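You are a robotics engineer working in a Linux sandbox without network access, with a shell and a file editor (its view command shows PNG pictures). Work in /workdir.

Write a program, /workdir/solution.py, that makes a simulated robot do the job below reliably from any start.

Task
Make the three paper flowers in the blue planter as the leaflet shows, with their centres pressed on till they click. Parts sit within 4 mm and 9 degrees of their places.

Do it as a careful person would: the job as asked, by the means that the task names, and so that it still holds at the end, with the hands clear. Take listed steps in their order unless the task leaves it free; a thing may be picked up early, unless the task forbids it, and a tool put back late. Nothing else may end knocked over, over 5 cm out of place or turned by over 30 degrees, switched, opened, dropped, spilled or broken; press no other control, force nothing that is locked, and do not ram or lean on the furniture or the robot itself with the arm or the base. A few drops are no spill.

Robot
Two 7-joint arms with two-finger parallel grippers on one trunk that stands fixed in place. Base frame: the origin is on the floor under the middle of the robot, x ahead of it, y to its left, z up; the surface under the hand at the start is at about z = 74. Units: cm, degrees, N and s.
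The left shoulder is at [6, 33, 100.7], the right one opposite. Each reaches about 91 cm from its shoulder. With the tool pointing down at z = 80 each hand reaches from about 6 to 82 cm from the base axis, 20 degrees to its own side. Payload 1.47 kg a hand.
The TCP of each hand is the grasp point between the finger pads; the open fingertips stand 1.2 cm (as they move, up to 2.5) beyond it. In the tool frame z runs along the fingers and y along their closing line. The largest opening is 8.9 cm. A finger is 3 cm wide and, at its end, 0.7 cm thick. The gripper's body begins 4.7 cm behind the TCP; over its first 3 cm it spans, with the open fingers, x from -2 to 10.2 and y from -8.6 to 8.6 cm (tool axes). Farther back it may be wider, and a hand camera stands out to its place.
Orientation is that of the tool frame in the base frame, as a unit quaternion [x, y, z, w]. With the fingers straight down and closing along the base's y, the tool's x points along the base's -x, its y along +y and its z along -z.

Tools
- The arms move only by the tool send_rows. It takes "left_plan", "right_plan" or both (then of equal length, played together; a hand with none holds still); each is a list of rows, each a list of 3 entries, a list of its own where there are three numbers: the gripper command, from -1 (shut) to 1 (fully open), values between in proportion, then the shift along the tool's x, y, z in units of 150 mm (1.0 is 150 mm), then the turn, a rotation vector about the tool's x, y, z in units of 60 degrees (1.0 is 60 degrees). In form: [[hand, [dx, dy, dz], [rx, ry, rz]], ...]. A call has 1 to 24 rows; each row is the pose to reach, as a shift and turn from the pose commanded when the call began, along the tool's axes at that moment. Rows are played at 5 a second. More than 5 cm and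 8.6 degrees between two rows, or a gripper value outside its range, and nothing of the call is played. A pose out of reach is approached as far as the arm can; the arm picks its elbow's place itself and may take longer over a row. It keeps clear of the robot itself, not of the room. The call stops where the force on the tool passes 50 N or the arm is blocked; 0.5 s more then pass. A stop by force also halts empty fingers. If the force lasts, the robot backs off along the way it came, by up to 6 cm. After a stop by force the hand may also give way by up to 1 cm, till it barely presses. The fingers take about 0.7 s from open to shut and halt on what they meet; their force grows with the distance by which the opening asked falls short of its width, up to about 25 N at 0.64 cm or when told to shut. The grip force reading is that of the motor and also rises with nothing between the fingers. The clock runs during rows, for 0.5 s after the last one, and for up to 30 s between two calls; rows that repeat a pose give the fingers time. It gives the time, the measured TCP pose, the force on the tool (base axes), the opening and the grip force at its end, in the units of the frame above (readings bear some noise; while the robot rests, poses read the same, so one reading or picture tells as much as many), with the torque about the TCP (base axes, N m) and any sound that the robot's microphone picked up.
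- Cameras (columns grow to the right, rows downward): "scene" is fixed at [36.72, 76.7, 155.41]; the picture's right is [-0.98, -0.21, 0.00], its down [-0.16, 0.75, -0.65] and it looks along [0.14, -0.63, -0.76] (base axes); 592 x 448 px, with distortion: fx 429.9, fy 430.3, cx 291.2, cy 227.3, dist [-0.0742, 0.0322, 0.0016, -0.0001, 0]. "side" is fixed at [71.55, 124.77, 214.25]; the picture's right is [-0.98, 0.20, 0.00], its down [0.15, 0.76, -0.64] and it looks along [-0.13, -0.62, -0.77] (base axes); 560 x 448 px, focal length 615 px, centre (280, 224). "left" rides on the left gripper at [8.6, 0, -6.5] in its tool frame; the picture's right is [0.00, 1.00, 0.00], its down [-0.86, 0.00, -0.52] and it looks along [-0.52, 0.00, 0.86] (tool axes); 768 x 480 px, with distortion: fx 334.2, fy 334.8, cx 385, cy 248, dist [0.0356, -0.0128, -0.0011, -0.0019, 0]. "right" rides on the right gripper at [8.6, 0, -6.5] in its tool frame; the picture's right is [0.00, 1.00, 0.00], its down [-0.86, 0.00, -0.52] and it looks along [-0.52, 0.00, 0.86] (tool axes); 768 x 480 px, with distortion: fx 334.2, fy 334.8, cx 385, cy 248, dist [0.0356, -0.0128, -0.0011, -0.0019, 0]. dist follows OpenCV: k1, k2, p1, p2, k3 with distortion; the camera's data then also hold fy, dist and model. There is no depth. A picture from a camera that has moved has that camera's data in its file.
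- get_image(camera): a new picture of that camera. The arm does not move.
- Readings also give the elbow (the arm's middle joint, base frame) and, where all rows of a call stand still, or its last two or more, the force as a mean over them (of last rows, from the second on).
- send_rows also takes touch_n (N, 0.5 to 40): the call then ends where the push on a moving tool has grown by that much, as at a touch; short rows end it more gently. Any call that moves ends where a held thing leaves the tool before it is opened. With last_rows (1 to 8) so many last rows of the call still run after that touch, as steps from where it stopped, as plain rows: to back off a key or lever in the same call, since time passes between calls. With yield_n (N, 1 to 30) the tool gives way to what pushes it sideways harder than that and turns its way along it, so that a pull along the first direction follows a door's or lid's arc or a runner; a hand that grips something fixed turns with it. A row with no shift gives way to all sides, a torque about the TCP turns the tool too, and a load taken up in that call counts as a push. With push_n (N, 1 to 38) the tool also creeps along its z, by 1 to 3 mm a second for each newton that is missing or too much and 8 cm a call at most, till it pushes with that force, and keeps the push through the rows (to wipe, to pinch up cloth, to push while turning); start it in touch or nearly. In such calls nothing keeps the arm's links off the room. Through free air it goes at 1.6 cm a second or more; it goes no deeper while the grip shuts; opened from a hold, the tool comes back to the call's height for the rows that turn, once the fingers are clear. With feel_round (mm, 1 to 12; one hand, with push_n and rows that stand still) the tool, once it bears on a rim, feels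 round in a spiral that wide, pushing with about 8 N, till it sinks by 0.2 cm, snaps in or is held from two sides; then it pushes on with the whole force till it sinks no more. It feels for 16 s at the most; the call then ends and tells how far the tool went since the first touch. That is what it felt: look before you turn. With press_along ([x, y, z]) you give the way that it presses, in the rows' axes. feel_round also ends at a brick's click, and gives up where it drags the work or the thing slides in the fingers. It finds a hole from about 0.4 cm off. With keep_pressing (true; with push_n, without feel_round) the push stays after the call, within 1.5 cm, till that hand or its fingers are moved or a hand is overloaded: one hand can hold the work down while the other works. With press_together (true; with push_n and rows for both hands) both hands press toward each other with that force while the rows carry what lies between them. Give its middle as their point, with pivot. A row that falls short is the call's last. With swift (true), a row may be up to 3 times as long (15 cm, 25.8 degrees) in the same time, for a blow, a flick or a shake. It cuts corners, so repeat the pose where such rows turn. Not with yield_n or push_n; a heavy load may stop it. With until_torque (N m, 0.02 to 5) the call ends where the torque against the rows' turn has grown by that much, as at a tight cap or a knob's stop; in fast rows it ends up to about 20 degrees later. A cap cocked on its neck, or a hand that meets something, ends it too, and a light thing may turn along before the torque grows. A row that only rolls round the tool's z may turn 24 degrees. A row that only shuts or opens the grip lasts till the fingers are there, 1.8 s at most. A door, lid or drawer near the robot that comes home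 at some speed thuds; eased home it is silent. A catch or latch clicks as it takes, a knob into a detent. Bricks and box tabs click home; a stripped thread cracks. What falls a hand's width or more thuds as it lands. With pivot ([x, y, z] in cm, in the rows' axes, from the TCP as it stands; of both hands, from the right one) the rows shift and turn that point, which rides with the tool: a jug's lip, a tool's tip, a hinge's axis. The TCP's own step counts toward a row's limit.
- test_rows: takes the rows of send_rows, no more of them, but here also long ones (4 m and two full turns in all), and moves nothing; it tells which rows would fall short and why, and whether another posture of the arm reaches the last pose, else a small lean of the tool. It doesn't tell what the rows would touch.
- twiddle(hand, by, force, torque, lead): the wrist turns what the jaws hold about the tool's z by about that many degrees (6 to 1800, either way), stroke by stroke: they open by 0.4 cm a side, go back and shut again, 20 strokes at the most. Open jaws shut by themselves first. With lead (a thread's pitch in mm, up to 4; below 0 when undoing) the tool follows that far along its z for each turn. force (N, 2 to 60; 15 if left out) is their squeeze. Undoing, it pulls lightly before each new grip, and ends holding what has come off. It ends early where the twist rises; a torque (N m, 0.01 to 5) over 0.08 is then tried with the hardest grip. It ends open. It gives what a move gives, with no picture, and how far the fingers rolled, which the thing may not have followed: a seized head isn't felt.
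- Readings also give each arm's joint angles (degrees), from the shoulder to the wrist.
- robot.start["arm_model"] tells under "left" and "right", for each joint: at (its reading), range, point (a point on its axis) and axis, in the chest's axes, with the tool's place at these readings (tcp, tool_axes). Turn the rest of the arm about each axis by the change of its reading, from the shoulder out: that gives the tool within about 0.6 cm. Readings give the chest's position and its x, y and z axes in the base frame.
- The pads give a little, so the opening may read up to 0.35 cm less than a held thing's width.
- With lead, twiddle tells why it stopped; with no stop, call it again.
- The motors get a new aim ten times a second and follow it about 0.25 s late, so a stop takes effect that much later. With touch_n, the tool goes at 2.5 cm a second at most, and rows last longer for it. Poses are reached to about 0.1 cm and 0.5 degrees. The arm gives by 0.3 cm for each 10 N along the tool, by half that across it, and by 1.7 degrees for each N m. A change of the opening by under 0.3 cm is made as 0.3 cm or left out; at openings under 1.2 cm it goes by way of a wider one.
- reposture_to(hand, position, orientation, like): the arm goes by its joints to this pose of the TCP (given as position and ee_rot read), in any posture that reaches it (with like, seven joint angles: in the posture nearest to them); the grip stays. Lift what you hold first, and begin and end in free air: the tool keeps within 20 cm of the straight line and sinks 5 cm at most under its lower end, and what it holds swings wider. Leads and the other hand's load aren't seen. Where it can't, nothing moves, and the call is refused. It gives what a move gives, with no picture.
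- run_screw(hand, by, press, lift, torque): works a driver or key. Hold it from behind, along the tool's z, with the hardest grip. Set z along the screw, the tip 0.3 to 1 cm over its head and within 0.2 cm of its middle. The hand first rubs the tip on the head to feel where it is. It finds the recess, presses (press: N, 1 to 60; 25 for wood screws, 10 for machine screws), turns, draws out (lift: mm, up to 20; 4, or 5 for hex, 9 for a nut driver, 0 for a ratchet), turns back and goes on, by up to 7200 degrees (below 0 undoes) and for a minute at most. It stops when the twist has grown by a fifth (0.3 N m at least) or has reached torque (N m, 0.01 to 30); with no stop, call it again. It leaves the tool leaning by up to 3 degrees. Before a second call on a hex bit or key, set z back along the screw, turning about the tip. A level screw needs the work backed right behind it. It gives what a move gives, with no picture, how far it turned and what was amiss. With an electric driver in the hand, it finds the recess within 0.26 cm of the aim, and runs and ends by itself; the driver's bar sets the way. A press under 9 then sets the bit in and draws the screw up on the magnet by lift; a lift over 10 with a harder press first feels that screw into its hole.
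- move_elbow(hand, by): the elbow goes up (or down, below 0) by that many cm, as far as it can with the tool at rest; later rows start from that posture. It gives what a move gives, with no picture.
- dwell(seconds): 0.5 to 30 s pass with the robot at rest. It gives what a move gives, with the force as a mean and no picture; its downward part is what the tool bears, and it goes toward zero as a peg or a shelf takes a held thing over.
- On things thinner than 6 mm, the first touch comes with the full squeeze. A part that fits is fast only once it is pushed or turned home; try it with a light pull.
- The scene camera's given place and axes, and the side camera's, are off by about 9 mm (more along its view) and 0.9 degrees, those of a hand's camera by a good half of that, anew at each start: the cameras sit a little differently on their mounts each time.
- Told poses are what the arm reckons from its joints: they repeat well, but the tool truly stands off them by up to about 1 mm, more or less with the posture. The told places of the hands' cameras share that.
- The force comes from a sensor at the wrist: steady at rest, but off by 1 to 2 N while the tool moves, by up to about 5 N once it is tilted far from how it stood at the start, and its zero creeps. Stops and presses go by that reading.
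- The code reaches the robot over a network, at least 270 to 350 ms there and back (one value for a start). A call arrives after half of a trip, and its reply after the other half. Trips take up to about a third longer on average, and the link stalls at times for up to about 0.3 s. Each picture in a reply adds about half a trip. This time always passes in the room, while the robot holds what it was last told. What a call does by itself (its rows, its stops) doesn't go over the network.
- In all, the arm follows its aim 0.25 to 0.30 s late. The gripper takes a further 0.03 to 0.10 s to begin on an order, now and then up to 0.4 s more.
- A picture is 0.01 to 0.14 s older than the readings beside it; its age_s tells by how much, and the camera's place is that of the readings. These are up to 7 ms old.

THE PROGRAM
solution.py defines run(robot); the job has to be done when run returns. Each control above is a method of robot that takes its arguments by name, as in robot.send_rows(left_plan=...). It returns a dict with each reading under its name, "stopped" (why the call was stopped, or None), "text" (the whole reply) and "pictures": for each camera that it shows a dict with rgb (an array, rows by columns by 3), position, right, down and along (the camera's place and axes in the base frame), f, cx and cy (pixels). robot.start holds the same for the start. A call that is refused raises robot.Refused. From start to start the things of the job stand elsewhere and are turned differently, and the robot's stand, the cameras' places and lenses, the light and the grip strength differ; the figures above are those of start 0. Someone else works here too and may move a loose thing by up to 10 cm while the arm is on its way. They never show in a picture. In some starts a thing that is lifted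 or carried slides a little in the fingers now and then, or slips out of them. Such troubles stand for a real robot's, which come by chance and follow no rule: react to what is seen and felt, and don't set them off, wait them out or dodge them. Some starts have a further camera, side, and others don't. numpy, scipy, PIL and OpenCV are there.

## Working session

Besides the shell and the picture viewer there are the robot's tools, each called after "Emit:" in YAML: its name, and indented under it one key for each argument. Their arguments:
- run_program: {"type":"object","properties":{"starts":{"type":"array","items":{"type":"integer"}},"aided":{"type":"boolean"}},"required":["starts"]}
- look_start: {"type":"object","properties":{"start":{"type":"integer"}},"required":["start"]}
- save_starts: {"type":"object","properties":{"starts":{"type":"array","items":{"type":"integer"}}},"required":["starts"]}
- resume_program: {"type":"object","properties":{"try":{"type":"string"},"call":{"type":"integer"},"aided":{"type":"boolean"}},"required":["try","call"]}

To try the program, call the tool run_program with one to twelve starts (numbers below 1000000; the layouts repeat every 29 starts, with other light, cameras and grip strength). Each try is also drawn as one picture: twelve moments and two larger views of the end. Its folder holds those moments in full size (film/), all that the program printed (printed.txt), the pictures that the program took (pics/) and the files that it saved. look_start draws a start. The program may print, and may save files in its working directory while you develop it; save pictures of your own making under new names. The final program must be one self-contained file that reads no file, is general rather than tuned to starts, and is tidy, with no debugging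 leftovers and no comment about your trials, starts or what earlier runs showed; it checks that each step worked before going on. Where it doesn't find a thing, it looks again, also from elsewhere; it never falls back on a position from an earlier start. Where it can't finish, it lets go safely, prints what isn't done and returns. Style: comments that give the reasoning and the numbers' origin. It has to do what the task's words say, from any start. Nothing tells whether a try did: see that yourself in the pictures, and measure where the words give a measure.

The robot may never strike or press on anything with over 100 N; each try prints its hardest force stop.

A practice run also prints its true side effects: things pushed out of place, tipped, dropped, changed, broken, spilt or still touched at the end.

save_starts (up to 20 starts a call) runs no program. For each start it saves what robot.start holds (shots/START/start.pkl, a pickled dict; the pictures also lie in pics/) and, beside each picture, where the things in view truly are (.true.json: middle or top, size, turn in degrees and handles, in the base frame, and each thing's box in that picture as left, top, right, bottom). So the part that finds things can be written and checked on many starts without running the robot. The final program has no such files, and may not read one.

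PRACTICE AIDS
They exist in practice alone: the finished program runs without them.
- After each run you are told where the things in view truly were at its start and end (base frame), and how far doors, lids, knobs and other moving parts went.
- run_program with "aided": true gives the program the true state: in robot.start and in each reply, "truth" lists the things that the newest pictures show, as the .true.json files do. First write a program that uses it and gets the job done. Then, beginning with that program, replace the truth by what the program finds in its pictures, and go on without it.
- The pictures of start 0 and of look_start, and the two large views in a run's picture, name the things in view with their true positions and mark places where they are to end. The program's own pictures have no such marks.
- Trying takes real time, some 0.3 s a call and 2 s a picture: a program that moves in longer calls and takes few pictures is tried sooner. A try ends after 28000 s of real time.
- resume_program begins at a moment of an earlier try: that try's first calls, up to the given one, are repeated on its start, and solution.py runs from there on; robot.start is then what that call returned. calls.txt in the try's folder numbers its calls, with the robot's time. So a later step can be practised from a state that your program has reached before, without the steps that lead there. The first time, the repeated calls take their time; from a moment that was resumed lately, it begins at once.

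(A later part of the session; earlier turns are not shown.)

```bash
cd /workdir/w; cat src/a_base.py src/b_parts.py
```

```text
"""Make three paper flowers in the blue planter.

The hand cameras are calibrated on the planter's holes. Parts are found by colour and
located by fitting their outlines to several pictures. Each is taken by its hub with the
corners of the finger pads, the hand leaning so that its camera looks down the hub, and is
lowered on to its stem by sight and touch. Every step is checked before the next.

Units are cm, degrees and N. A pose is a 4x4 matrix in the base frame.
"""
import collections
import copy
import functools
import itertools

import cv2
import numpy as np
from scipy import ndimage
from scipy.optimize import least_squares
from scipy.spatial.transform import Rotation


class Trouble(Exception):
    """A step went wrong, or cannot be done from the present state."""


# ---------------------------------------------------------------- geometry

UP = np.array([0.0, 0.0, 1.0])
norm = np.linalg.norm


def rotation(vector):
    return cv2.Rodrigues(np.radians(np.asarray(vector, float)))[0]


def turn_of(matrix):
    return np.degrees(Rotation.from_matrix(matrix[:3, :3]).as_rotvec())


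def frame(point=(0, 0, 0), axes=None):
    pose = np.eye(4)
    pose[:3, 3] = point
    if axes is not None:
        pose[:3, :3] = axes
    return pose


def rigid(pose):
    """The pose with its axes made square again, so that rounding errors cannot grow."""
    return frame(pose[:3, 3], Rotation.from_matrix(pose[:3, :3]).as_matrix())


def inverse(pose):
    return frame(-pose[:3, 3] @ pose[:3, :3], pose[:3, :3].T)


def apply(pose, points):
    return np.asarray(points, float) @ pose[:3, :3].T + pose[:3, 3]


def shifted(pose, vector):
    return frame(pose[:3, 3] + vector, pose[:3, :3])


def spin(angle):
    return frame(axes=rotation(UP * angle))


def heading(vector):
    return np.degrees(np.arctan2(vector[1], vector[0]))


def angle_between(a, b):
    return np.degrees(np.arctan2(norm(np.cross(a, b)), np.dot(a, b)))


def wrap(angle, period=360.0):
    return (angle + period / 2) % period - period / 2


def tipped(axis):
    """The shortest rotation that takes z to this axis."""
    about = np.cross(UP, axis)
    about = about / norm(about) if norm(about) > 1e-6 else np.array([1.0, 0, 0])
    return rotation(about * angle_between(UP, axis))


def leaning(yaw, pitch):
    """Tool axes. At pitch 0 the fingers point down; at yaw 0 the camera is on the robot's side.
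    A pitch below 0 leans the hand away from the camera, which then rides over the fingertips."""
    return rotation([0, 0, yaw]) @ rotation([0, 180 - pitch, 0])


def between(start, end, part):
    turn = turn_of(inverse(start) @ end)
    return frame(start[:3, 3] * (1 - part) + end[:3, 3] * part, start[:3, :3] @ rotation(turn * part))


def circle(radius, z, count=20):
    angles = np.arange(count) * 2 * np.pi / count
    return np.column_stack([radius * np.cos(angles), radius * np.sin(angles), np.full(count, z)])


def lathe(*profile):
    """Points of a round solid, from (radius, height) pairs."""
    return np.vstack([circle(radius, z) for radius, z in profile])


def grid(*ranges):
    return np.stack(np.meshgrid(*ranges, indexing="ij"), -1)


def corners(low, high):
    return grid(*zip(low, high)).reshape(-1, 3).astype(float)


# ---------------------------------------------------------------- the things of the job

TABLE = 74.0
BOARD = 0.8                      # thickness of the boards that some parts lie on
PLANTER_SIZE = (24.0, 5.4, 4.7)
HOLES = (-8.8, 8.8, 0.0)         # along the planter; the ends first, as the tall flower overhangs them
HOLE_DEPTH = 3.5
SOCKET_HEIGHT = 2.8              # the stems wait in wooden sockets
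COLLAR = 5.25                    # a stem's foot to the top of its collar
TIP = 3.1                        # length of the thin wooden tip over the green shaft


class Kind:
    """A shape, as measured in calibrated close-ups. Its frame is at its foot, z along its axis.
    The outlines are convex solids and thin sheets; folds is its symmetry, 0 if it is round."""

    def __init__(self, name, solids, sheets=(), radius=0.0, bore=0.0, folds=0):
        self.name, self.radius, self.bore, self.folds = name, radius, bore, folds
        outlines = list(solids) + list(sheets)
        self.points = np.vstack(outlines)
        self.cuts = np.cumsum([len(outline) for outline in outlines])[:-1]
        self.solids = len(solids)
        self.height = max(solid[:, 2].max() for solid in solids)
        self.span = norm(self.points[:, :2], axis=1).max()
        self.middle = np.array([0, 0, (self.points[:, 2].min() + self.height) / 2])
        self.cloud = np.vstack([solid[::4] for solid in solids] + [sheet[::3] for sheet in sheets])
        self.marks = self.cloud                 # the points that a picture of it should show
        self.core = None                        # a piece that is left out when it is compared with a picture
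        self.blank, self.blank_side = None, 0   # a piece of another colour, seen from above (1) or below (-1)

    def above(self, depth):
        """What shows of this shape when it stands so deep in a hole."""
        shape = copy.copy(self)
        shape.points = np.maximum(self.points, [-np.inf, -np.inf, depth])
        return shape


def petalled(name, radius, height, bore, folds, profile, cup):
    """A hub with petals. A petal's profile lists radius, half width and height; its sides curl up."""
    r, half, z = np.array(profile).T
    side = np.column_stack([r, half, z + cup * half ** 2])
    petal = np.vstack([side, side[::-1] * [1, -1, 1]])
    petals = [apply(spin(360 * i / folds), petal) for i in range(folds)]
    kind = Kind(name, [lathe((radius, 0), (radius, height))], petals, radius, bore, folds)
    kind.core = Kind("hub", [lathe((radius - 0.1, 0.2), (radius - 0.1, height))])   # bore, peg and shaded side
    kind.marks = kind.cloud[norm(kind.cloud[:, :2], axis=1) > kind.span / 2]
    return kind


def stem_kind(name, length):
    """Only the green of a stem is drawn, as its tip has the colour of the table."""
    shaft = lathe((0.52, 0), (0.52, length - TIP))
    collar = lathe((0.52, COLLAR - 0.65), (0.9, COLLAR - 0.2), (0.9, COLLAR))
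    kind = Kind(name, [shaft, collar], radius=0.52)
    kind.height = length
    kind.blank, kind.blank_side = Kind("tip", [lathe((0.29, length - TIP), (0.29, length))]), 1
    kind.cloud = np.vstack([circle(0.3 if z > length - TIP else 0.52, z, 4) for z in np.arange(length, 0, -1.1)]
                           + [circle(0.9, COLLAR, 6)])
    kind.marks = lathe((0.7, length - TIP), (0.7, length - TIP - 2.5))
    return kind


def planter_kind():
    length, width, height = PLANTER_SIZE
    kind = Kind("planter", [corners((-length / 2, -width / 2, 0), (length / 2, width / 2, height))], folds=2)
    kind.cloud = grid(np.linspace(-length / 2, length / 2, 21), [-width / 2, 0, width / 2],
                      np.linspace(1, height, 4)).reshape(-1, 3)
    return kind


PLANTER = planter_kind()
HOLE = Kind("hole", [circle(1.4, 0)])   # with the rim that has to show round it
SOCKET = Kind("socket", [lathe((1.6, 0), (1.6, SOCKET_HEIGHT))])
SHORT, TALL = stem_kind("short stem", 13.6), stem_kind("tall stem", 17.6)
LEAF = petalled("leaf pair", 0.92, 1.33, 0.62, 2, cup=-0.03, profile=[
    (0.9, 0.3, 0.2), (1.2, 0.55, 0.24), (1.6, 0.87, 0.36), (2.0, 1.06, 0.5), (2.4, 1.12, 0.64),
    (3.0, 0.92, 0.88), (3.5, 0.5, 1.13), (3.97, 0.01, 1.38)])
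LARGE = petalled("large ring", 0.8, 1.1, 0.35, 8, cup=-0.04, profile=[
    (0.8, 0.33, 0.2), (1.6, 0.7, 0.4), (2.3, 1.06, 0.66), (2.7, 1.04, 0.84), (3.1, 0.93, 1.03),
    (3.5, 0.62, 1.28), (3.79, 0.08, 1.48)])
SMALL = petalled("small ring", 0.8, 1.3, 0.35, 6, cup=-0.04, profile=[
    (0.8, 0.2, 0.12), (1.2, 0.5, 0.27), (1.6, 0.78, 0.47), (1.97, 0.89, 0.7), (2.27, 0.79, 0.88),
    (2.53, 0.49, 1.06), (2.67, 0.05, 1.2)])
CENTRE = Kind("centre", [lathe((1.04, 0), (1.04, 1.03), (0.72, 1.55))], radius=1.04, bore=0.33)
CENTRE.blank, CENTRE.blank_side = Kind("bore", [circle(CENTRE.bore, 0)]), -1
STEMS = (SHORT, TALL)


class Thing:
    def __init__(self, kind, colour, pose):
        self.kind, self.colour, self.pose = kind, colour, pose
        self.flower = None    # the hole of the planter that it is mounted over
        self.sunk = 0.0       # how much of its height is out of sight
        self.failed = []      # the tool axes with which it could not be taken
        self.misfit = 1.0     # how badly its last fit agreed with the pictures
        self.clicked = False  # whether it has been heard to snap on

    def __str__(self):
        return f"{self.colour} {self.kind.name}"

    @property
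    def shape(self):
        return self.kind.above(self.sunk) if self.sunk else self.kind

    @property
    def top(self):
        return apply(self.pose, self.kind.points)[:, 2].max()

    @property
    def middle(self):
        return apply(self.pose, self.kind.middle)

    @property
    def cloud(self):
        return apply(self.pose, self.kind.cloud)

    @property
    def tilt(self):
        return angle_between(self.pose[:3, 2], UP)


def fingertip(gap):
    """How far the fingertips stand beyond the TCP. Each finger swings on 5.5 cm links."""
    return np.sqrt(5.5 ** 2 - (gap / 2 - 0.9) ** 2) - 3.0


def finger_boxes(gap):
    """The finger on the +y side as boxes in the tool frame: pad, back plate, and links."""
    tip, y = fingertip(gap), gap / 2
    return [((-1.5, y, tip - 3.9), (1.5, y + 0.7, tip)),
            ((-0.9, y, tip - 3.9), (0.9, y + 1.4, tip - 0.9)),
            ((-1.5, y, tip - 5.3), (1.5, y + 2.2, tip - 3.6)),
            ((-1.5, y, tip - 6.5), (1.5, y + 3.6, tip - 4.9)),
            ((-1.5, 0, -9.0), (1.5, max(6.3, y + 4.2), tip - 6.0))]
```

```bash
cd /workdir/w; cat src/c_vision.py
```

```text
# ---------------------------------------------------------------- vision

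CAMERA_IN_TOOL = rigid(frame((8.6, 0, -6.5), np.array([[0, 1, 0], [-0.8562, 0, -0.5166], [-0.5166, 0, 0.8562]]).T))

# Colours as (log R/G, log B/G) less those of the table in the same camera, which takes out shade
# and colour cast. Wood has several: the table, its dark grain, its glare, and the boards.
COLOURS = {"wood": [(0.0, 0.0), (0.04, -0.07), (-0.05, 0.08), (-0.10, -0.01)],
           "white": [(-0.21, 0.22)], "blue": [(-0.39, 0.39)], "pink": [(0.33, 0.46)],
           "purple": [(0.03, 0.71)], "orange": [(0.19, -0.29), (0.26, -0.45)],
           "yellow": [(-0.06, -0.63), (0.05, -0.6), (0.05, -0.42)], "green": [(-0.57, -0.27), (-0.48, -0.33)]}
# Glare pales these colours. The paler tones count only where they are much brighter than the table.
GLARE = {"white": [(-0.28, 0.3)], "yellow": [(-0.14, -0.45), (-0.22, -0.3)]}
NAMES = list(COLOURS)
# Petals tint their own shadow, and the planter's sides are as blue as its top. These are told
# from the thing by being darker than the brightest of it nearby, by this much (log).
SHADOW = {"pink": 0.7, "orange": 0.7, "purple": 0.7, "blue": 0.5}


def chroma(rgb):
    """Per pixel: log R/G, log B/G, log G, and by how much overexposure may have cut the first."""
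    r, g, b = np.moveaxis(np.log(rgb.astype(np.float32) + 4), -1, 0)
    return np.stack([r - g, b - g, g, np.float32(0.2) * (rgb[..., 0] > 248)], -1)


def colour_distances(tones):
    slack = tones[..., 3] / 2
    red, blue, dim = tones[..., 0] + slack, tones[..., 1], np.maximum(0.45 - tones[..., 2], 0) ** 2

    def squared_distance(a, b):
        return np.maximum(np.abs(red - a) - slack, 0) ** 2 + (blue - b) ** 2

    return np.sqrt([np.min([squared_distance(*tone) for tone in COLOURS[name]]
                           + [squared_distance(*tone) + dim for tone in GLARE.get(name, ())], axis=0) for name in NAMES])


def likeness(tones, colour, cell):
    """From 0 to 1: whether each pixel is nearer to this colour than to any other."""
    distances, own = colour_distances(tones), NAMES.index(colour)
    labels = distances.argmin(0)
    # Blends at an edge pass through third colours, so only those that fill some area are rivals.
    rivals = [i for i in range(len(NAMES)) if i != own
              and (NAMES[i] == "wood" or cv2.erode((labels == i).astype(np.uint8), disc(0.25 / cell)).any())]
    lead = distances[rivals].min(0) - distances[own] + 0.12 * (colour == "green")   # blur eats into dark green
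    like = np.clip(0.5 + lead / 0.12, 0, 1)
    if colour in SHADOW:
        nearby = np.ones((int(1.0 / cell) | 1,) * 2, np.uint8)
        brightest = cv2.dilate(np.where(like > 0.9, tones[..., 2], -9).astype(np.float32), nearby)
        like *= np.clip(0.5 + (tones[..., 2] - brightest + SHADOW[colour]) / 0.3, 0, 1)
    if colour == "yellow":   # a centre's bore shows as a dark spot within the yellow
        light = np.where(like > 0.5, tones[..., 2], -3).astype(np.float32)
        like *= np.clip((tones[..., 2] - cv2.morphologyEx(light, cv2.MORPH_CLOSE, disc(0.45 / cell)) + 0.6) / 0.35, 0, 1)
    return like.astype(np.float32)


def disc(radius):
    return cv2.getStructuringElement(cv2.MORPH_ELLIPSE, (2 * round(radius) + 1,) * 2)


def paint(canvas, kind, pixels, value=255):
    """Fill a shape's silhouette, given the pixels of its points."""
    for i, outline in enumerate(np.split(np.round(pixels * 8).astype(np.int32), kind.cuts)):
        cv2.fillPoly(canvas, [cv2.convexHull(outline) if i < kind.solids else outline], value, shift=3)


class View:
    """A picture of a hand camera, with the state of that hand when it was taken."""

    def __init__(self, picture, arm):
        self.arm, self.rgb, self.gap = arm, picture["rgb"], arm.gap
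        axes = np.column_stack([picture[name] for name in ("right", "down", "along")])
        self.told = rigid(frame(picture["position"], axes))
        self.focal = np.array([picture["f"], picture.get("fy", picture["f"])])
        self.centre = np.array([picture["cx"], picture["cy"]])
        self.lens = np.array(picture.get("dist", np.zeros(5)), float)
        self.size = np.array(self.rgb.shape[1::-1])
        self.load, self.hold = arm.load, arm.hold

    @property
    def camera(self):
        return shifted(self.told @ self.arm.mount, self.arm.offset)

    @property
    def tool(self):
        return shifted(self.told @ inverse(CAMERA_IN_TOOL), self.arm.offset)

    def imagined(self, tool):
        """The same camera with the tool at another pose, to tell what it would have in sight there."""
        view = copy.copy(self)
        view.told = shifted(tool, -self.arm.offset) @ CAMERA_IN_TOOL
        view.gap, view.load, view.hold = self.arm.gap, self.arm.load, self.arm.hold
        return view

    def labels(self):
        tones = chroma(cv2.GaussianBlur(self.rgb, (0, 0), 0.8)) - self.arm.table_colour
        return colour_distances(tones).argmin(0).astype(np.uint8)

    def bare(self):
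        """Where the picture shows a stretch of wood, rather than a speck of brown in something else."""
        wood = (self.labels == NAMES.index("wood")) & (chroma(self.rgb)[..., 2] > self.arm.table_colour[2] - 1.1)
        return cv2.erode(cv2.morphologyEx(wood.astype(np.uint8), cv2.MORPH_OPEN, disc(9)), disc(2)) * self.unhidden()

    def distort(self, flat):
        """Pixels of points on the camera's plane z = 1. The lens model holds only within the picture."""
        k1, k2, p1, p2, k3 = self.lens
        x, y = flat[..., 0], flat[..., 1]
        r2 = np.minimum(x * x + y * y, 2.2)
        radial = 1 + r2 * (k1 + r2 * (k2 + r2 * k3))
        bent = np.stack([x * radial + 2 * p1 * x * y + p2 * (r2 + 2 * x * x),
                         y * radial + 2 * p2 * x * y + p1 * (r2 + 2 * y * y)], -1)
        return bent * self.focal + self.centre

    def project(self, points):
        local = apply(inverse(self.camera), points)
        return self.distort(np.clip(local[..., :2] / np.maximum(local[..., 2:], 0.1), -9, 9))

    def frames(self, points):
        return np.all(np.abs(self.project(points) - self.size / 2) < self.size / 2, axis=-1)

    def sample(self, image, pixels, blend=cv2.INTER_LINEAR):
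        return cv2.remap(image, pixels.astype(np.float32), None, blend)

    def unhidden(self, shapes=()):
        """1 where neither the fingers nor these shapes (kind, pose) are, with 5 pixels to spare."""
        fingers = Kind("fingers", [corners(*box) * [1, side, 1] for box in finger_boxes(self.gap)[:4] for side in (1, -1)])
        canvas = np.zeros(self.rgb.shape[:2], np.uint8)
        for kind, pose in [(fingers, self.tool), *shapes]:
            paint(canvas, kind, self.project(apply(pose, kind.points)))
        canvas[[0, -1]] = canvas[:, [0, -1]] = 255
        return (cv2.dilate(canvas, disc(5)) == 0).astype(np.uint8)


class Patch:
    """An undistorted cut-out round a shape, with cells of a given size at the shape's distance.
    It holds how much each cell looks like the shape, to be compared with the drawn silhouette."""

    def __init__(self, view, shape, colour, pose, hidden=(), margin=0.6, cell=0.06):
        self.view, self.shape, self.cell, self.back = view, shape, cell, inverse(view.camera)
        local = apply(self.back @ pose, shape.points)
        self.scale = max(local[:, 2].mean(), 5.0) / cell
        flat = local[:, :2] / np.maximum(local[:, 2:], 2.0) * self.scale
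        edge = view.size / 2 / view.focal * self.scale
        self.corner = np.floor(np.clip(flat.min(0) - margin / cell, -edge, edge))
        far = np.clip(flat.max(0) + margin / cell, -edge, edge)
        self.width, self.height = np.maximum(far - self.corner, 2).astype(int)
        cells = grid(np.arange(self.height), np.arange(self.width))[..., ::-1]
        pixels = view.distort((cells + self.corner) / self.scale)
        smooth = cv2.GaussianBlur(view.rgb, (0, 0), max(0.6, 0.4 * view.focal[0] / self.scale))
        self.tones = chroma(view.sample(smooth, pixels)) - view.arm.table_colour
        self.weight = view.sample(view.unhidden(hidden), pixels).astype(np.float32)
        self.seen = likeness(self.tones, colour, cell) if colour else None
        self.hub = self.weight * self.draw(pose, shape.core) if shape.core else 0 * self.weight
        self.weight -= self.hub

    def cells(self, pose, points):
        local = apply(self.back @ pose, points)
        return local[:, :2] / np.maximum(local[:, 2:], 1.0) * self.scale - self.corner

    def draw(self, pose, shape=None):
        """A silhouette, drawn three times as fine for soft edges."""
        shape = shape or self.shape
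        canvas = np.zeros((3 * self.height, 3 * self.width), np.uint8)
        paint(canvas, shape, 3 * self.cells(pose, shape.points) + 1)
        if shape.blank and (inverse(self.back @ pose)[2, 3] - shape.blank.middle[2]) * shape.blank_side > 0:
            paint(canvas, shape.blank, 3 * self.cells(pose, shape.blank.points) + 1, 0)
        return cv2.resize(canvas, (self.width, self.height), interpolation=cv2.INTER_AREA) / np.float32(255)

    def difference(self, pose):
        """Drawn less seen. Blur moves all colour edges in or out a little, so an even rim is taken off."""
        drawn = self.draw(pose)
        wrong, rim = (cv2.GaussianBlur(image * self.weight, (0, 0), 1.3) for image in
                      (drawn - self.seen, cv2.morphologyEx(drawn, cv2.MORPH_GRADIENT, disc(1))))
        return wrong - rim * np.clip(np.vdot(wrong, rim) / (np.vdot(rim, rim) + 1), -0.6, 0.6)

    def areas(self, pose):
        """The areas that disagree, that are drawn and in sight, and that are drawn at all."""
        drawn = self.draw(pose)
        wrong = np.clip(2 * np.abs(self.difference(pose)) - 0.4, 0, 1) * cv2.dilate(drawn, disc(0.3 / self.cell))
        lacking = max(0, np.sum(self.hub * (1 - 3 * self.seen)))   # a third of a hub, at least, shows its colour
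        return np.array([wrong.sum() + lacking, (drawn * self.weight + self.hub).sum(), drawn.sum()]) * self.cell ** 2


def misfit(patches, pose):
    """The share of the visible silhouette that disagrees with the pictures; 1 if little is visible."""
    wrong, visible, drawn = sum(patch.areas(pose) for patch in patches)
    return wrong / visible if visible > 0.1 * drawn + 0.5 else 1.0


def fit(patches, kind, expected, spread, start=None, joint=None, rounds=10):
    """The pose whose silhouettes agree best with the patches (Gauss-Newton), and its cost. spread says how
    far off the expected pose may be, along and about the axes of joint: the shape's middle, unless given."""
    joint = expected @ frame(kind.middle) if joint is None else joint
    rest = inverse(joint) @ expected

    def posed(change):
        return joint @ frame(change[:3], rotation(change[3:])) @ rest

    def residual(change):
        # Scaled so that 10 cm of outline that lie 0.2 mm off count about as much as one spread.
        pose = posed(change)
        return np.concatenate([patch.difference(pose).ravel() * 30 * patch.cell for patch in patches] + [change / spread])

    offset = np.eye(4) if start is None else inverse(joint) @ start @ inverse(rest)
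    change = np.r_[offset[:3, 3], turn_of(offset)]
    lever = max(1.5, kind.span, kind.height / 2)
    probes = 0.7 * patches[0].cell * np.r_[np.ones(3), np.full(3, np.degrees(1 / lever))]
    now = residual(change)
    for _ in range(rounds):
        jacobian = np.column_stack([(residual(change + probe) - residual(change - probe)) / (2 * probe.sum())
                                    for probe in np.diag(probes)])
        step = -np.linalg.solve(jacobian.T @ jacobian, jacobian.T @ now)
        after, step = min(((residual(change + step * gain), step * gain) for gain in (0.4, 1.0, 2.5)),
                          key=lambda trial: norm(trial[0]))
        if norm(after) > norm(now):
            break
        now, change = after, change + step
        if np.abs(step / probes).max() < 0.1:
            break
    return rigid(posed(change)), float(now @ now)


class Map:
    """The share of the views that show each colour at the cells of a level plane."""
    CELL = 0.3
    XY = grid(np.arange(17, 104, CELL), np.arange(-78, 78, CELL))

    def __init__(self, views, z, shapes=()):
        points = np.dstack([self.XY, np.full(self.XY.shape[:2], z)])
        self.votes = np.zeros((len(NAMES), *self.XY.shape[:2]), np.float32)
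        for view in views:
            pixels = view.project(points)
            load = [(view.load.kind, view.tool @ view.hold)] if view.load else []
            labels = view.sample((view.labels + 1) * view.unhidden([*shapes, *load]), pixels, cv2.INTER_NEAREST)
            self.votes += labels == np.arange(1, len(NAMES) + 1)[:, None, None]
        self.count = self.votes.sum(0)

    def share(self, colour):
        return self.votes[NAMES.index(colour)] / np.maximum(self.count, 1)

    @classmethod
    def bare(cls, views, z):
        """The cells at this height through which some view sees wood."""
        points = np.dstack([cls.XY, np.full(cls.XY.shape[:2], z)])
        return np.any([view.sample(view.bare, view.project(points), cv2.INTER_NEAREST) for view in views], axis=0)

    @classmethod
    def footprint(cls, kind, pose, grow=0.0):
        canvas = np.zeros(cls.XY.shape[:2], np.uint8)
        paint(canvas, kind, (apply(pose, kind.points)[:, 1::-1] - cls.XY[0, 0, ::-1]) / cls.CELL)
        return cv2.dilate(canvas, disc(grow / cls.CELL)) > 0

    @classmethod
    def matches(cls, share, kind, least, most):
        """Poses at which the shape's top view is full of the colour and a band round it is not."""
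        size = int((kind.span + 2.0) / cls.CELL)
        yaws = np.arange(0, 360 / kind.folds, 60 / kind.span) if kind.folds else [0.0]
        scores = []
        for yaw in yaws:
            inside = np.zeros((2 * size + 1,) * 2, np.uint8)
            paint(inside, kind, apply(spin(yaw), kind.points)[:, 1::-1] / cls.CELL + size)
            band = cv2.dilate(inside, disc(1.8 / cls.CELL)) - cv2.dilate(inside, disc(0.3 / cls.CELL))
            scores.append(cv2.filter2D(share, -1, inside / inside.sum() - band / band.sum()))
        best, which = np.max(scores, axis=0), np.argmax(scores, axis=0)
        for _ in range(most):
            cell = np.unravel_index(best.argmax(), best.shape)
            if best[cell] < least:
                return
            yield frame((*cls.XY[cell], TABLE)) @ spin(yaws[which[cell]])
            best[norm(cls.XY - cls.XY[cell], axis=-1) < max(2.0, 0.9 * kind.span)] = 0


def find_hole(view, point):
    """The middle of the planter's dark hole near this point, on the level of the point; or None."""
    cell, size = 0.05, 44
    cells = grid(*[np.arange(-size, size + 1) * cell] * 2)
    pixels = view.project(point + np.dstack([cells, np.zeros(cells.shape[:2])]))
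    load = [(view.load.kind, view.tool @ view.hold)] if view.load else []
    unhidden = view.sample(view.unhidden(load), pixels) > 0
    blue = view.sample(view.rgb[..., 2].astype(np.float32), pixels)
    depth = blue / np.maximum(cv2.morphologyEx(cv2.blur(blue, (3, 3)), cv2.MORPH_CLOSE, disc(0.9 / cell)), 1)
    blobs, count = ndimage.label((depth < 0.62) & unhidden)
    for blob in (blobs == i + 1 for i in range(count)):
        if not 0.8 < blob.sum() * cell ** 2 < 1.5:   # the holes are 1.2 cm across
            continue
        middle = cells[blob].mean(0)
        radius = norm(cells - middle, axis=-1)
        around = (radius > 0.8) & (radius < 1.0)
        on_top = view.sample(view.labels, pixels, cv2.INTER_NEAREST)[around] == NAMES.index("blue")
        if radius[blob].max() < 0.75 and unhidden[radius < 0.8].all() and on_top.mean() > 0.6:
            dark = np.clip((0.85 - depth) / 0.3, 0, 1) * (radius < 0.8)
            return point + np.r_[np.tensordot(dark, cells, 2) / dark.sum(), 0]
    return None
```

```bash
cd /workdir/w; cat src/d_arm.py src/e_motion.py
```

```text
# ---------------------------------------------------------------- arms

FULL_GAP = 8.9
WRIST_BEHIND = 24.7   # from the TCP back to the sixth joint, by the arm model
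REACH = 64.7          # shoulder to wrist: 64.9 at full stretch
BENT = 46.0           # with the elbow straighter than this the arm moves badly, so that is a last resort
PACE = 1.3            # cm a row: a stop comes 0.3 s late, and a blow at this pace stays well under 100 N
NEAREST = 27.0        # nearer than this the forearm folds on to the upper arm


class Arm:
    """One arm with its gripper and camera. Poses are where the camera says that the tool is."""

    def __init__(self, robot, name, readings):
        self.robot, self.name, self.readings = robot, name, readings
        self.side = 1 if name == "left" else -1
        model = robot.start["arm_model"][name]
        chest = frame(readings["chest position"], np.array(readings["chest axes"]).T)
        self.zero = np.array(model["at"])
        self.limits = np.array(model["range"]) + [6, -6]
        self.pivots = apply(chest, model["point"])
        self.axes = np.array(model["axis"]) @ chest[:3, :3].T
        self.axes /= norm(self.axes, axis=1, keepdims=True)
        self.tool = rigid(chest @ frame(model["tcp"], np.array(model["tool_axes"]).T))
        self.limits[5, 0] = 10        # at 0 the wrist's first and last joints line up, and it turns wildly
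        self.shoulder = self.pivots[0]
        self.mount = np.eye(4)        # the camera's true seat, seen from its told one
        self.offset = np.zeros(3)     # takes this arm's measurements into the frame of both
        self.error = np.eye(4)        # the tool by the camera less the tool by the joints, up to 2.5 mm
        self.table_colour = None
        self.opening = self.gap
        self.load = None              # the thing in the fingers
        self.hold = None              # its pose in the tool frame
        self.grasped = None           # the same as it was when taken, or after it last slid
        self.clicked = False          # whether a snap has been heard since this was last reset
        self.view = View(robot.start["pictures"][name], self)   # the newest picture

    @property
    def joints(self):
        return np.array(self.readings[self.name + "_joint angles"], float)

    @property
    def gap(self):
        return float(self.readings[self.name + "_finger_gap"])

    @property
    def told(self):
        axes = Rotation.from_quat(self.readings[self.name + "_ee_rot"]).as_matrix()
        return frame(self.readings[self.name + "_position"], axes)

    @property
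    def pose(self):
        told = self.told
        return frame(told[:3, 3] + self.error[:3, 3], told[:3, :3] @ self.error[:3, :3])

    def forward(self, joints):
        """The tool's pose, and each joint's point and axis."""
        axes, point = np.eye(3), np.zeros(3)
        pivots, hinges = np.empty((7, 3)), np.empty((7, 3))
        for i, turn in enumerate(self.axes * (joints - self.zero)[:, None]):
            pivots[i], hinges[i] = axes @ self.pivots[i] + point, axes @ self.axes[i]
            axes = axes @ rotation(turn)
            point = pivots[i] - axes @ self.pivots[i]
        return frame(point, axes) @ self.tool, pivots, hinges

    def solve(self, pose):
        """Joint angles for a pose, or None. The spare freedom keeps the third and fifth joints near
        zero: the elbow then stands over the line from shoulder to wrist, not out in the room."""
        wrist = pose[:3, 3] - WRIST_BEHIND * pose[:3, 2] - self.shoulder
        if norm(wrist) > REACH + 8:   # the sixth joint lies 7.6 beside the tool's axis
            return None
        joints = np.array([-self.side * heading(wrist), 15, 0, 85, 0, 70, 0])
        now, _, hinges = self.forward(joints)
        rest = now[:3, :3].T @ pose[:3, :3]
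        roll = heading([rest[0, 0] + rest[1, 1], rest[1, 0] - rest[0, 1]])
        joints[6] = roll * np.sign(hinges[6] @ now[:3, 2])
        dislike = np.array([0, 0, 16, 0, 1, 0, 0])
        for _ in range(25):
            now, pivots, hinges = self.forward(joints)
            miss = np.r_[pose[:3, 3] - now[:3, 3], 20 * np.radians(turn_of(pose[:3, :3] @ now[:3, :3].T))]
            if np.abs(miss).max() < 0.05:
                joints[6] = wrap(joints[6])
                inside = np.all((joints > self.limits[:, 0]) & (joints < self.limits[:, 1]))
                return joints if inside and NEAREST < norm(pivots[5] - self.shoulder) < REACH else None
            jacobian = np.vstack([np.cross(hinges, now[:3, 3] - pivots).T, 20 * hinges.T])
            left, gains, right = np.linalg.svd(jacobian)
            step = np.degrees((miss @ left * gains / (gains ** 2 + 0.3)) @ right[:6])
            spare = right[6]
            step -= 0.7 * spare * (spare @ (dislike * (joints + step))) / (spare @ (dislike * spare) + 0.05)
            joints += step * min(1, 25 / np.abs(step).max())
            joints[3] = max(joints[3], 12)
        return None

    def call(self, control, **arguments):
        try:
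            reply = getattr(self.robot, control)(**arguments)
        except self.robot.Refused as refusal:
            raise Trouble(f"{control} was refused: {refusal}") from None
        self.readings.update(reply)
        self.clicked |= "snap" in str(reply.get("heard"))
        if self.load:
            self.load.pose = self.pose @ self.hold
        return reply

    def send(self, poses, **options):
        back = inverse(self.pose)
        command = float(np.clip(2 * self.opening / FULL_GAP - 1, -1, 1))
        rows = [[command, ((back @ pose)[:3, 3] / 15).tolist(), (turn_of(back @ pose) / 60).tolist()] for pose in poses]
        return self.call("send_rows", **{self.name + "_plan": rows}, **options)

    def line(self, goal, step=PACE, **options):
        """Go straight to a pose; the reply says whether something stopped the tool."""
        while True:
            start = self.pose
            way = inverse(start) @ goal
            count = int(max(norm(way[:3, 3]) / step, norm(turn_of(way)) / 4)) + 1
            reply = self.send([between(start, goal, (i + 1) / count) for i in range(min(count, 24))], **options)
            if count <= 24 or reply["stopped"]:
                return reply

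    def move(self, goal, step=PACE):
        """Go straight to a pose through what should be free air. Rows count from the pose last
        aimed at, which after a push is not where the tool is; a second go makes up for that."""
        for allowed in (0.4, 1.0):
            stopped = self.line(goal, step)["stopped"]
            if stopped:
                raise Trouble(f"the {self.name} arm was stopped: {stopped}")
            if norm(self.pose[:3, 3] - goal[:3, 3]) < allowed:
                return
        raise Trouble(f"the {self.name} arm fell short")

    def swing(self, goal, joints, splits=2):
        """Go by the joints, as long runs of rows would let the elbow drift. The robot refuses
        very wide swings, which are then made in halves."""
        axes = Rotation.from_matrix(goal[:3, :3] @ self.error[:3, :3].T)
        try:
            reply = self.call("reposture_to", hand=self.name, position=(goal[:3, 3] - self.error[:3, 3]).tolist(),
                              orientation=axes.as_quat().tolist(), like=joints.tolist())
        except Trouble:
            if not splits:
                raise
            halfway = (self.joints + joints) / 2
            self.swing(self.forward(halfway)[0], halfway, splits - 1)
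            return self.swing(goal, joints, splits - 1)
        if reply["stopped"]:
            raise Trouble(f"the {self.name} arm was stopped: {reply['stopped']}")

    def grip(self, opening):
        self.opening = opening
        self.send([self.pose] * 2)

    def look(self):
        self.view = View(self.call("get_image", camera=self.name)["pictures"][self.name], self)
        self.trust(self.view)
        return self.view

    def trust(self, view):
        """The camera's place agrees with the pictures better than the told pose of the tool does."""
        told, seen = self.told, view.tool
        self.error = frame(seen[:3, 3] - told[:3, 3], told[:3, :3].T @ seen[:3, :3])
        if self.load:
            self.load.pose = seen @ self.hold


# ---------------------------------------------------------------- moving among things

# The rest of the hand as boxes in the tool frame, +y half: the body in three steps, the box on
# its back, the camera and the camera's stalk. Measured in the fixed cameras' pictures.
HAND = [((-2.3, 0, -8), (2.3, 5.2, -4.7)), ((-3.0, 0, -11.5), (3.0, 5.2, -8)),
        ((-3.8, 0, -16), (3.8, 5.2, -11.5)), ((-5.5, 0, -12), (-3.2, 1.8, -8)),
        ((7.2, 0, -10), (11.3, 2.2, -5.8)), ((3.5, 0, -13.5), (8.5, 1.2, -8.5))]
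LINK_RADII = np.array([9.0, 8.0, 8.0, 7.0, 5.5])
ROOMY = 2.5   # clearance for moves by the joints, whose path is known only to about 1 cm


def links(pose, pivots, hinges):
    """The arm as a chain of points: shoulder, elbow, both ends of the forearm, and down the wrist."""
    forearm = hinges[4] * (hinges[4] @ (pivots[5] - pivots[3]))
    return np.vstack([pivots[0], pivots[3], pivots[5] - forearm, pivots[5], apply(pose, [(0, 0, -25), (0, 0, -19)])])


def box_distance(points, boxes):
    low, high = np.array(boxes, float).transpose(1, 0, 2)
    outside = np.maximum(np.maximum(low - points[:, None], points[:, None] - high), 0)
    return np.sqrt((outside ** 2).sum(-1).min(initial=1e4))


def clearance(arm, pose, joints, gap, cloud, mate=None, load=None):
    """How far the arm, hand and load (kind, pose in the tool) stay from a cloud of points and the table.
    The points of mate, the flower that is being worked on, do not count against pads and load."""
    boxes = finger_boxes(gap) + HAND
    back = inverse(pose)

    def near(points):
        local = apply(back, points)
        local = local[norm(local - [1, 0, -5], axis=1) < 19]
        local[:, 1] = np.abs(local[:, 1])
        return local

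    room = box_distance(near(cloud), boxes)
    if mate is not None:   # it is centred between the fingers, so less room will do
        room = min(room, box_distance(near(mate), boxes[2:]) + 0.7)
    lowest = np.array(boxes[2:], float).mean(1) @ (pose[2, :3] * [1, 0, 1]) + pose[2, 3] - np.array(
        [np.abs(pose[2, :3]) @ [(b[0] - a[0]) / 2, b[1], (b[2] - a[2]) / 2] for a, b in boxes[2:]])
    room = min(room, lowest.min() - TABLE - BOARD)
    if load:
        kind, hold = load
        local = apply(inverse(pose @ hold), cloud) - UP * kind.height / 2
        beside = np.maximum(norm(local[:, :2], axis=1) - kind.span, 0)
        room = min(room, np.hypot(beside, np.maximum(np.abs(local[:, 2]) - kind.height / 2, 0)).min())
    chain = links(*arm.forward(joints))
    for start, end, radius in zip(chain, chain[1:], LINK_RADII):
        way, points = end - start, cloud - start
        along = np.clip(points @ way / (way @ way), 0, 1)
        room = min(room, np.sqrt(((points - along[:, None] * way) ** 2).sum(1).min()) - radius)
    return min(room, (chain[2:, 2] - LINK_RADII[1:]).min() - TABLE - BOARD)


def arm_cloud(arm, joints):
    """An arm at rest, as points that the other arm must keep clear of."""
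    pose, *hinges = arm.forward(joints)
    chain = links(pose, *hinges)
    ball = lathe((0.7, -0.7), (1, 0), (0.7, 0.7))[::3]
    skin = [start + (end - start) * part + ball * radius for start, end, radius in zip(chain, chain[1:], LINK_RADII)
            for part in np.linspace(0, 1, int(norm(end - start) / 7) + 2)]
    hand = np.vstack([corners(*box) * [1, side, 1] for box in finger_boxes(arm.gap) + HAND for side in (1, -1)])
    return np.vstack(skin + [apply(pose, hand)])


class Route:
    """Plans one arm's way among fixed points, with the opening and the load that it has now."""

    def __init__(self, arm, cloud, margin=ROOMY):
        self.arm, self.cloud, self.margin = arm, cloud, margin
        self.load = (arm.load.kind, arm.hold) if arm.load else None

    def room(self, pose, joints):
        """Clearance, counting the table and the pegs on the boards against fingertips and load too."""
        ends = apply(pose, corners(*finger_boxes(self.arm.gap)[0]) * [1, 0, 1])
        if self.load:
            ends = np.vstack([ends, apply(pose @ self.load[1], self.load[0].points)])
        return min(clearance(self.arm, pose, joints, self.arm.gap, self.cloud, load=self.load),
                   ends[:, 2].min() - TABLE - BOARD)

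    def roomy(self, pose, least):
        joints = self.arm.solve(pose)
        return joints is not None and joints[3] > BENT and self.room(pose, joints) > least

    def ladder(self, pose, joints, retreat=False):
        """Roomy places (pose, joints, corners of the way there) on the way up from a pose. The way bends where
        the reach ends or something overhangs, towards the shoulder if it can; in a retreat it does so at once."""
        least = min(self.room(pose, joints) - 0.3, 1.0)
        inwards = heading(self.arm.shoulder - pose[:3, 3])
        bends = [np.zeros(3)] + [apply(spin(inwards + turn), (far, 0, 0))
                                 for turn in (0, 180, 45, -45, 90, -90, 135, -135) for far in (1.5, 3)]
        bends = bends[2:3] * retreat + bends
        rungs, way, last = [], [pose], None
        for _ in range(10):
            if self.room(pose, joints) > self.margin:
                rungs.append((pose, joints, way))
            for bend in bends:
                higher = shifted(pose, 3 * UP + bend)
                solved = self.arm.solve(higher)
                if solved is not None and solved[3] > min(joints[3], BENT) and self.room(higher, solved) > least:
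                    pose, joints, way, last = higher, solved, way[:-1 if bend is last else None] + [higher], bend
                    break
            else:
                break
        return rungs

    def leads_out(self, pose):
        """Whether there is a way up from a pose to the free air over the flowers."""
        return any(rung[0][2, 3] > TABLE + 12 for rung in self.ladder(pose, self.arm.solve(pose)))

    def free(self, start, end):
        """Whether the way by the joints is roomy, and sags less than the 5 cm that the robot allows."""
        count = int(np.abs((end[1] - start[1]) * [1, 1, 0.7, 0.8, 0.5, 0.5, 0.25]).max() / 3) + 2
        floor = min(start[0][2, 3], end[0][2, 3]) - 4
        for part in sorted(np.arange(1, count) / count, key=lambda part: abs(part - 0.5)):
            joints = start[1] + (end[1] - start[1]) * part
            pose = self.arm.forward(joints)[0]
            if pose[2, 3] < floor or self.room(pose, joints) < self.margin:
                return False
        return True

    def straight(self, goal):
        """Whether a nearby pose can be reached on a straight line, in the posture that the arm has."""
        start, joints = self.arm.pose, self.arm.joints
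        way = inverse(start) @ goal
        length, turn = norm(way[:3, 3]), norm(turn_of(way))
        if length > 22 or turn > 35:
            return False
        least = np.clip(self.room(start, joints) - 0.3, 0.3, 1.0)
        for part in np.linspace(0, 1, int(length / 1.5 + turn / 8) + 2)[1:]:
            pose, before = between(start, goal, part), joints
            joints = self.arm.solve(pose)
            if joints is None or np.abs(joints - before).max() > 30 or self.room(pose, joints) < least:
                return False
        return True

    def plan(self, goal, start=None):
        """The lowest pair of rungs, over the start (pose, joints) and over the goal, with a free way between."""
        joints = self.arm.solve(goal)
        if joints is None or self.room(goal, joints) < -0.3:
            return None
        for retreat in (False, True):
            pairs = itertools.product(enumerate(self.ladder(*(start or (self.arm.pose, self.arm.joints)), retreat)),
                                      enumerate(self.ladder(goal, joints, retreat)))
            for (_, first), (_, last) in sorted(pairs, key=lambda pair: pair[0][0] + pair[1][0]):
                if self.free(first, last):
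                    return first, last
        return None

    def follow(self, goal):
        """Go to the goal; False if there is no way."""
        if self.straight(goal):
            self.arm.move(goal)
            return True
        for _ in range(4):
            plan = self.plan(goal)
            if plan is None:
                return False
            start, end = plan
            if len(start[2]) == 1:
                self.arm.swing(*end[:2])
                for pose in end[2][-2::-1]:
                    self.arm.move(pose)
                return True
            for pose in start[2][1:]:   # then plan again, from the posture that the arm has chosen
                self.arm.move(pose)
        return False
```

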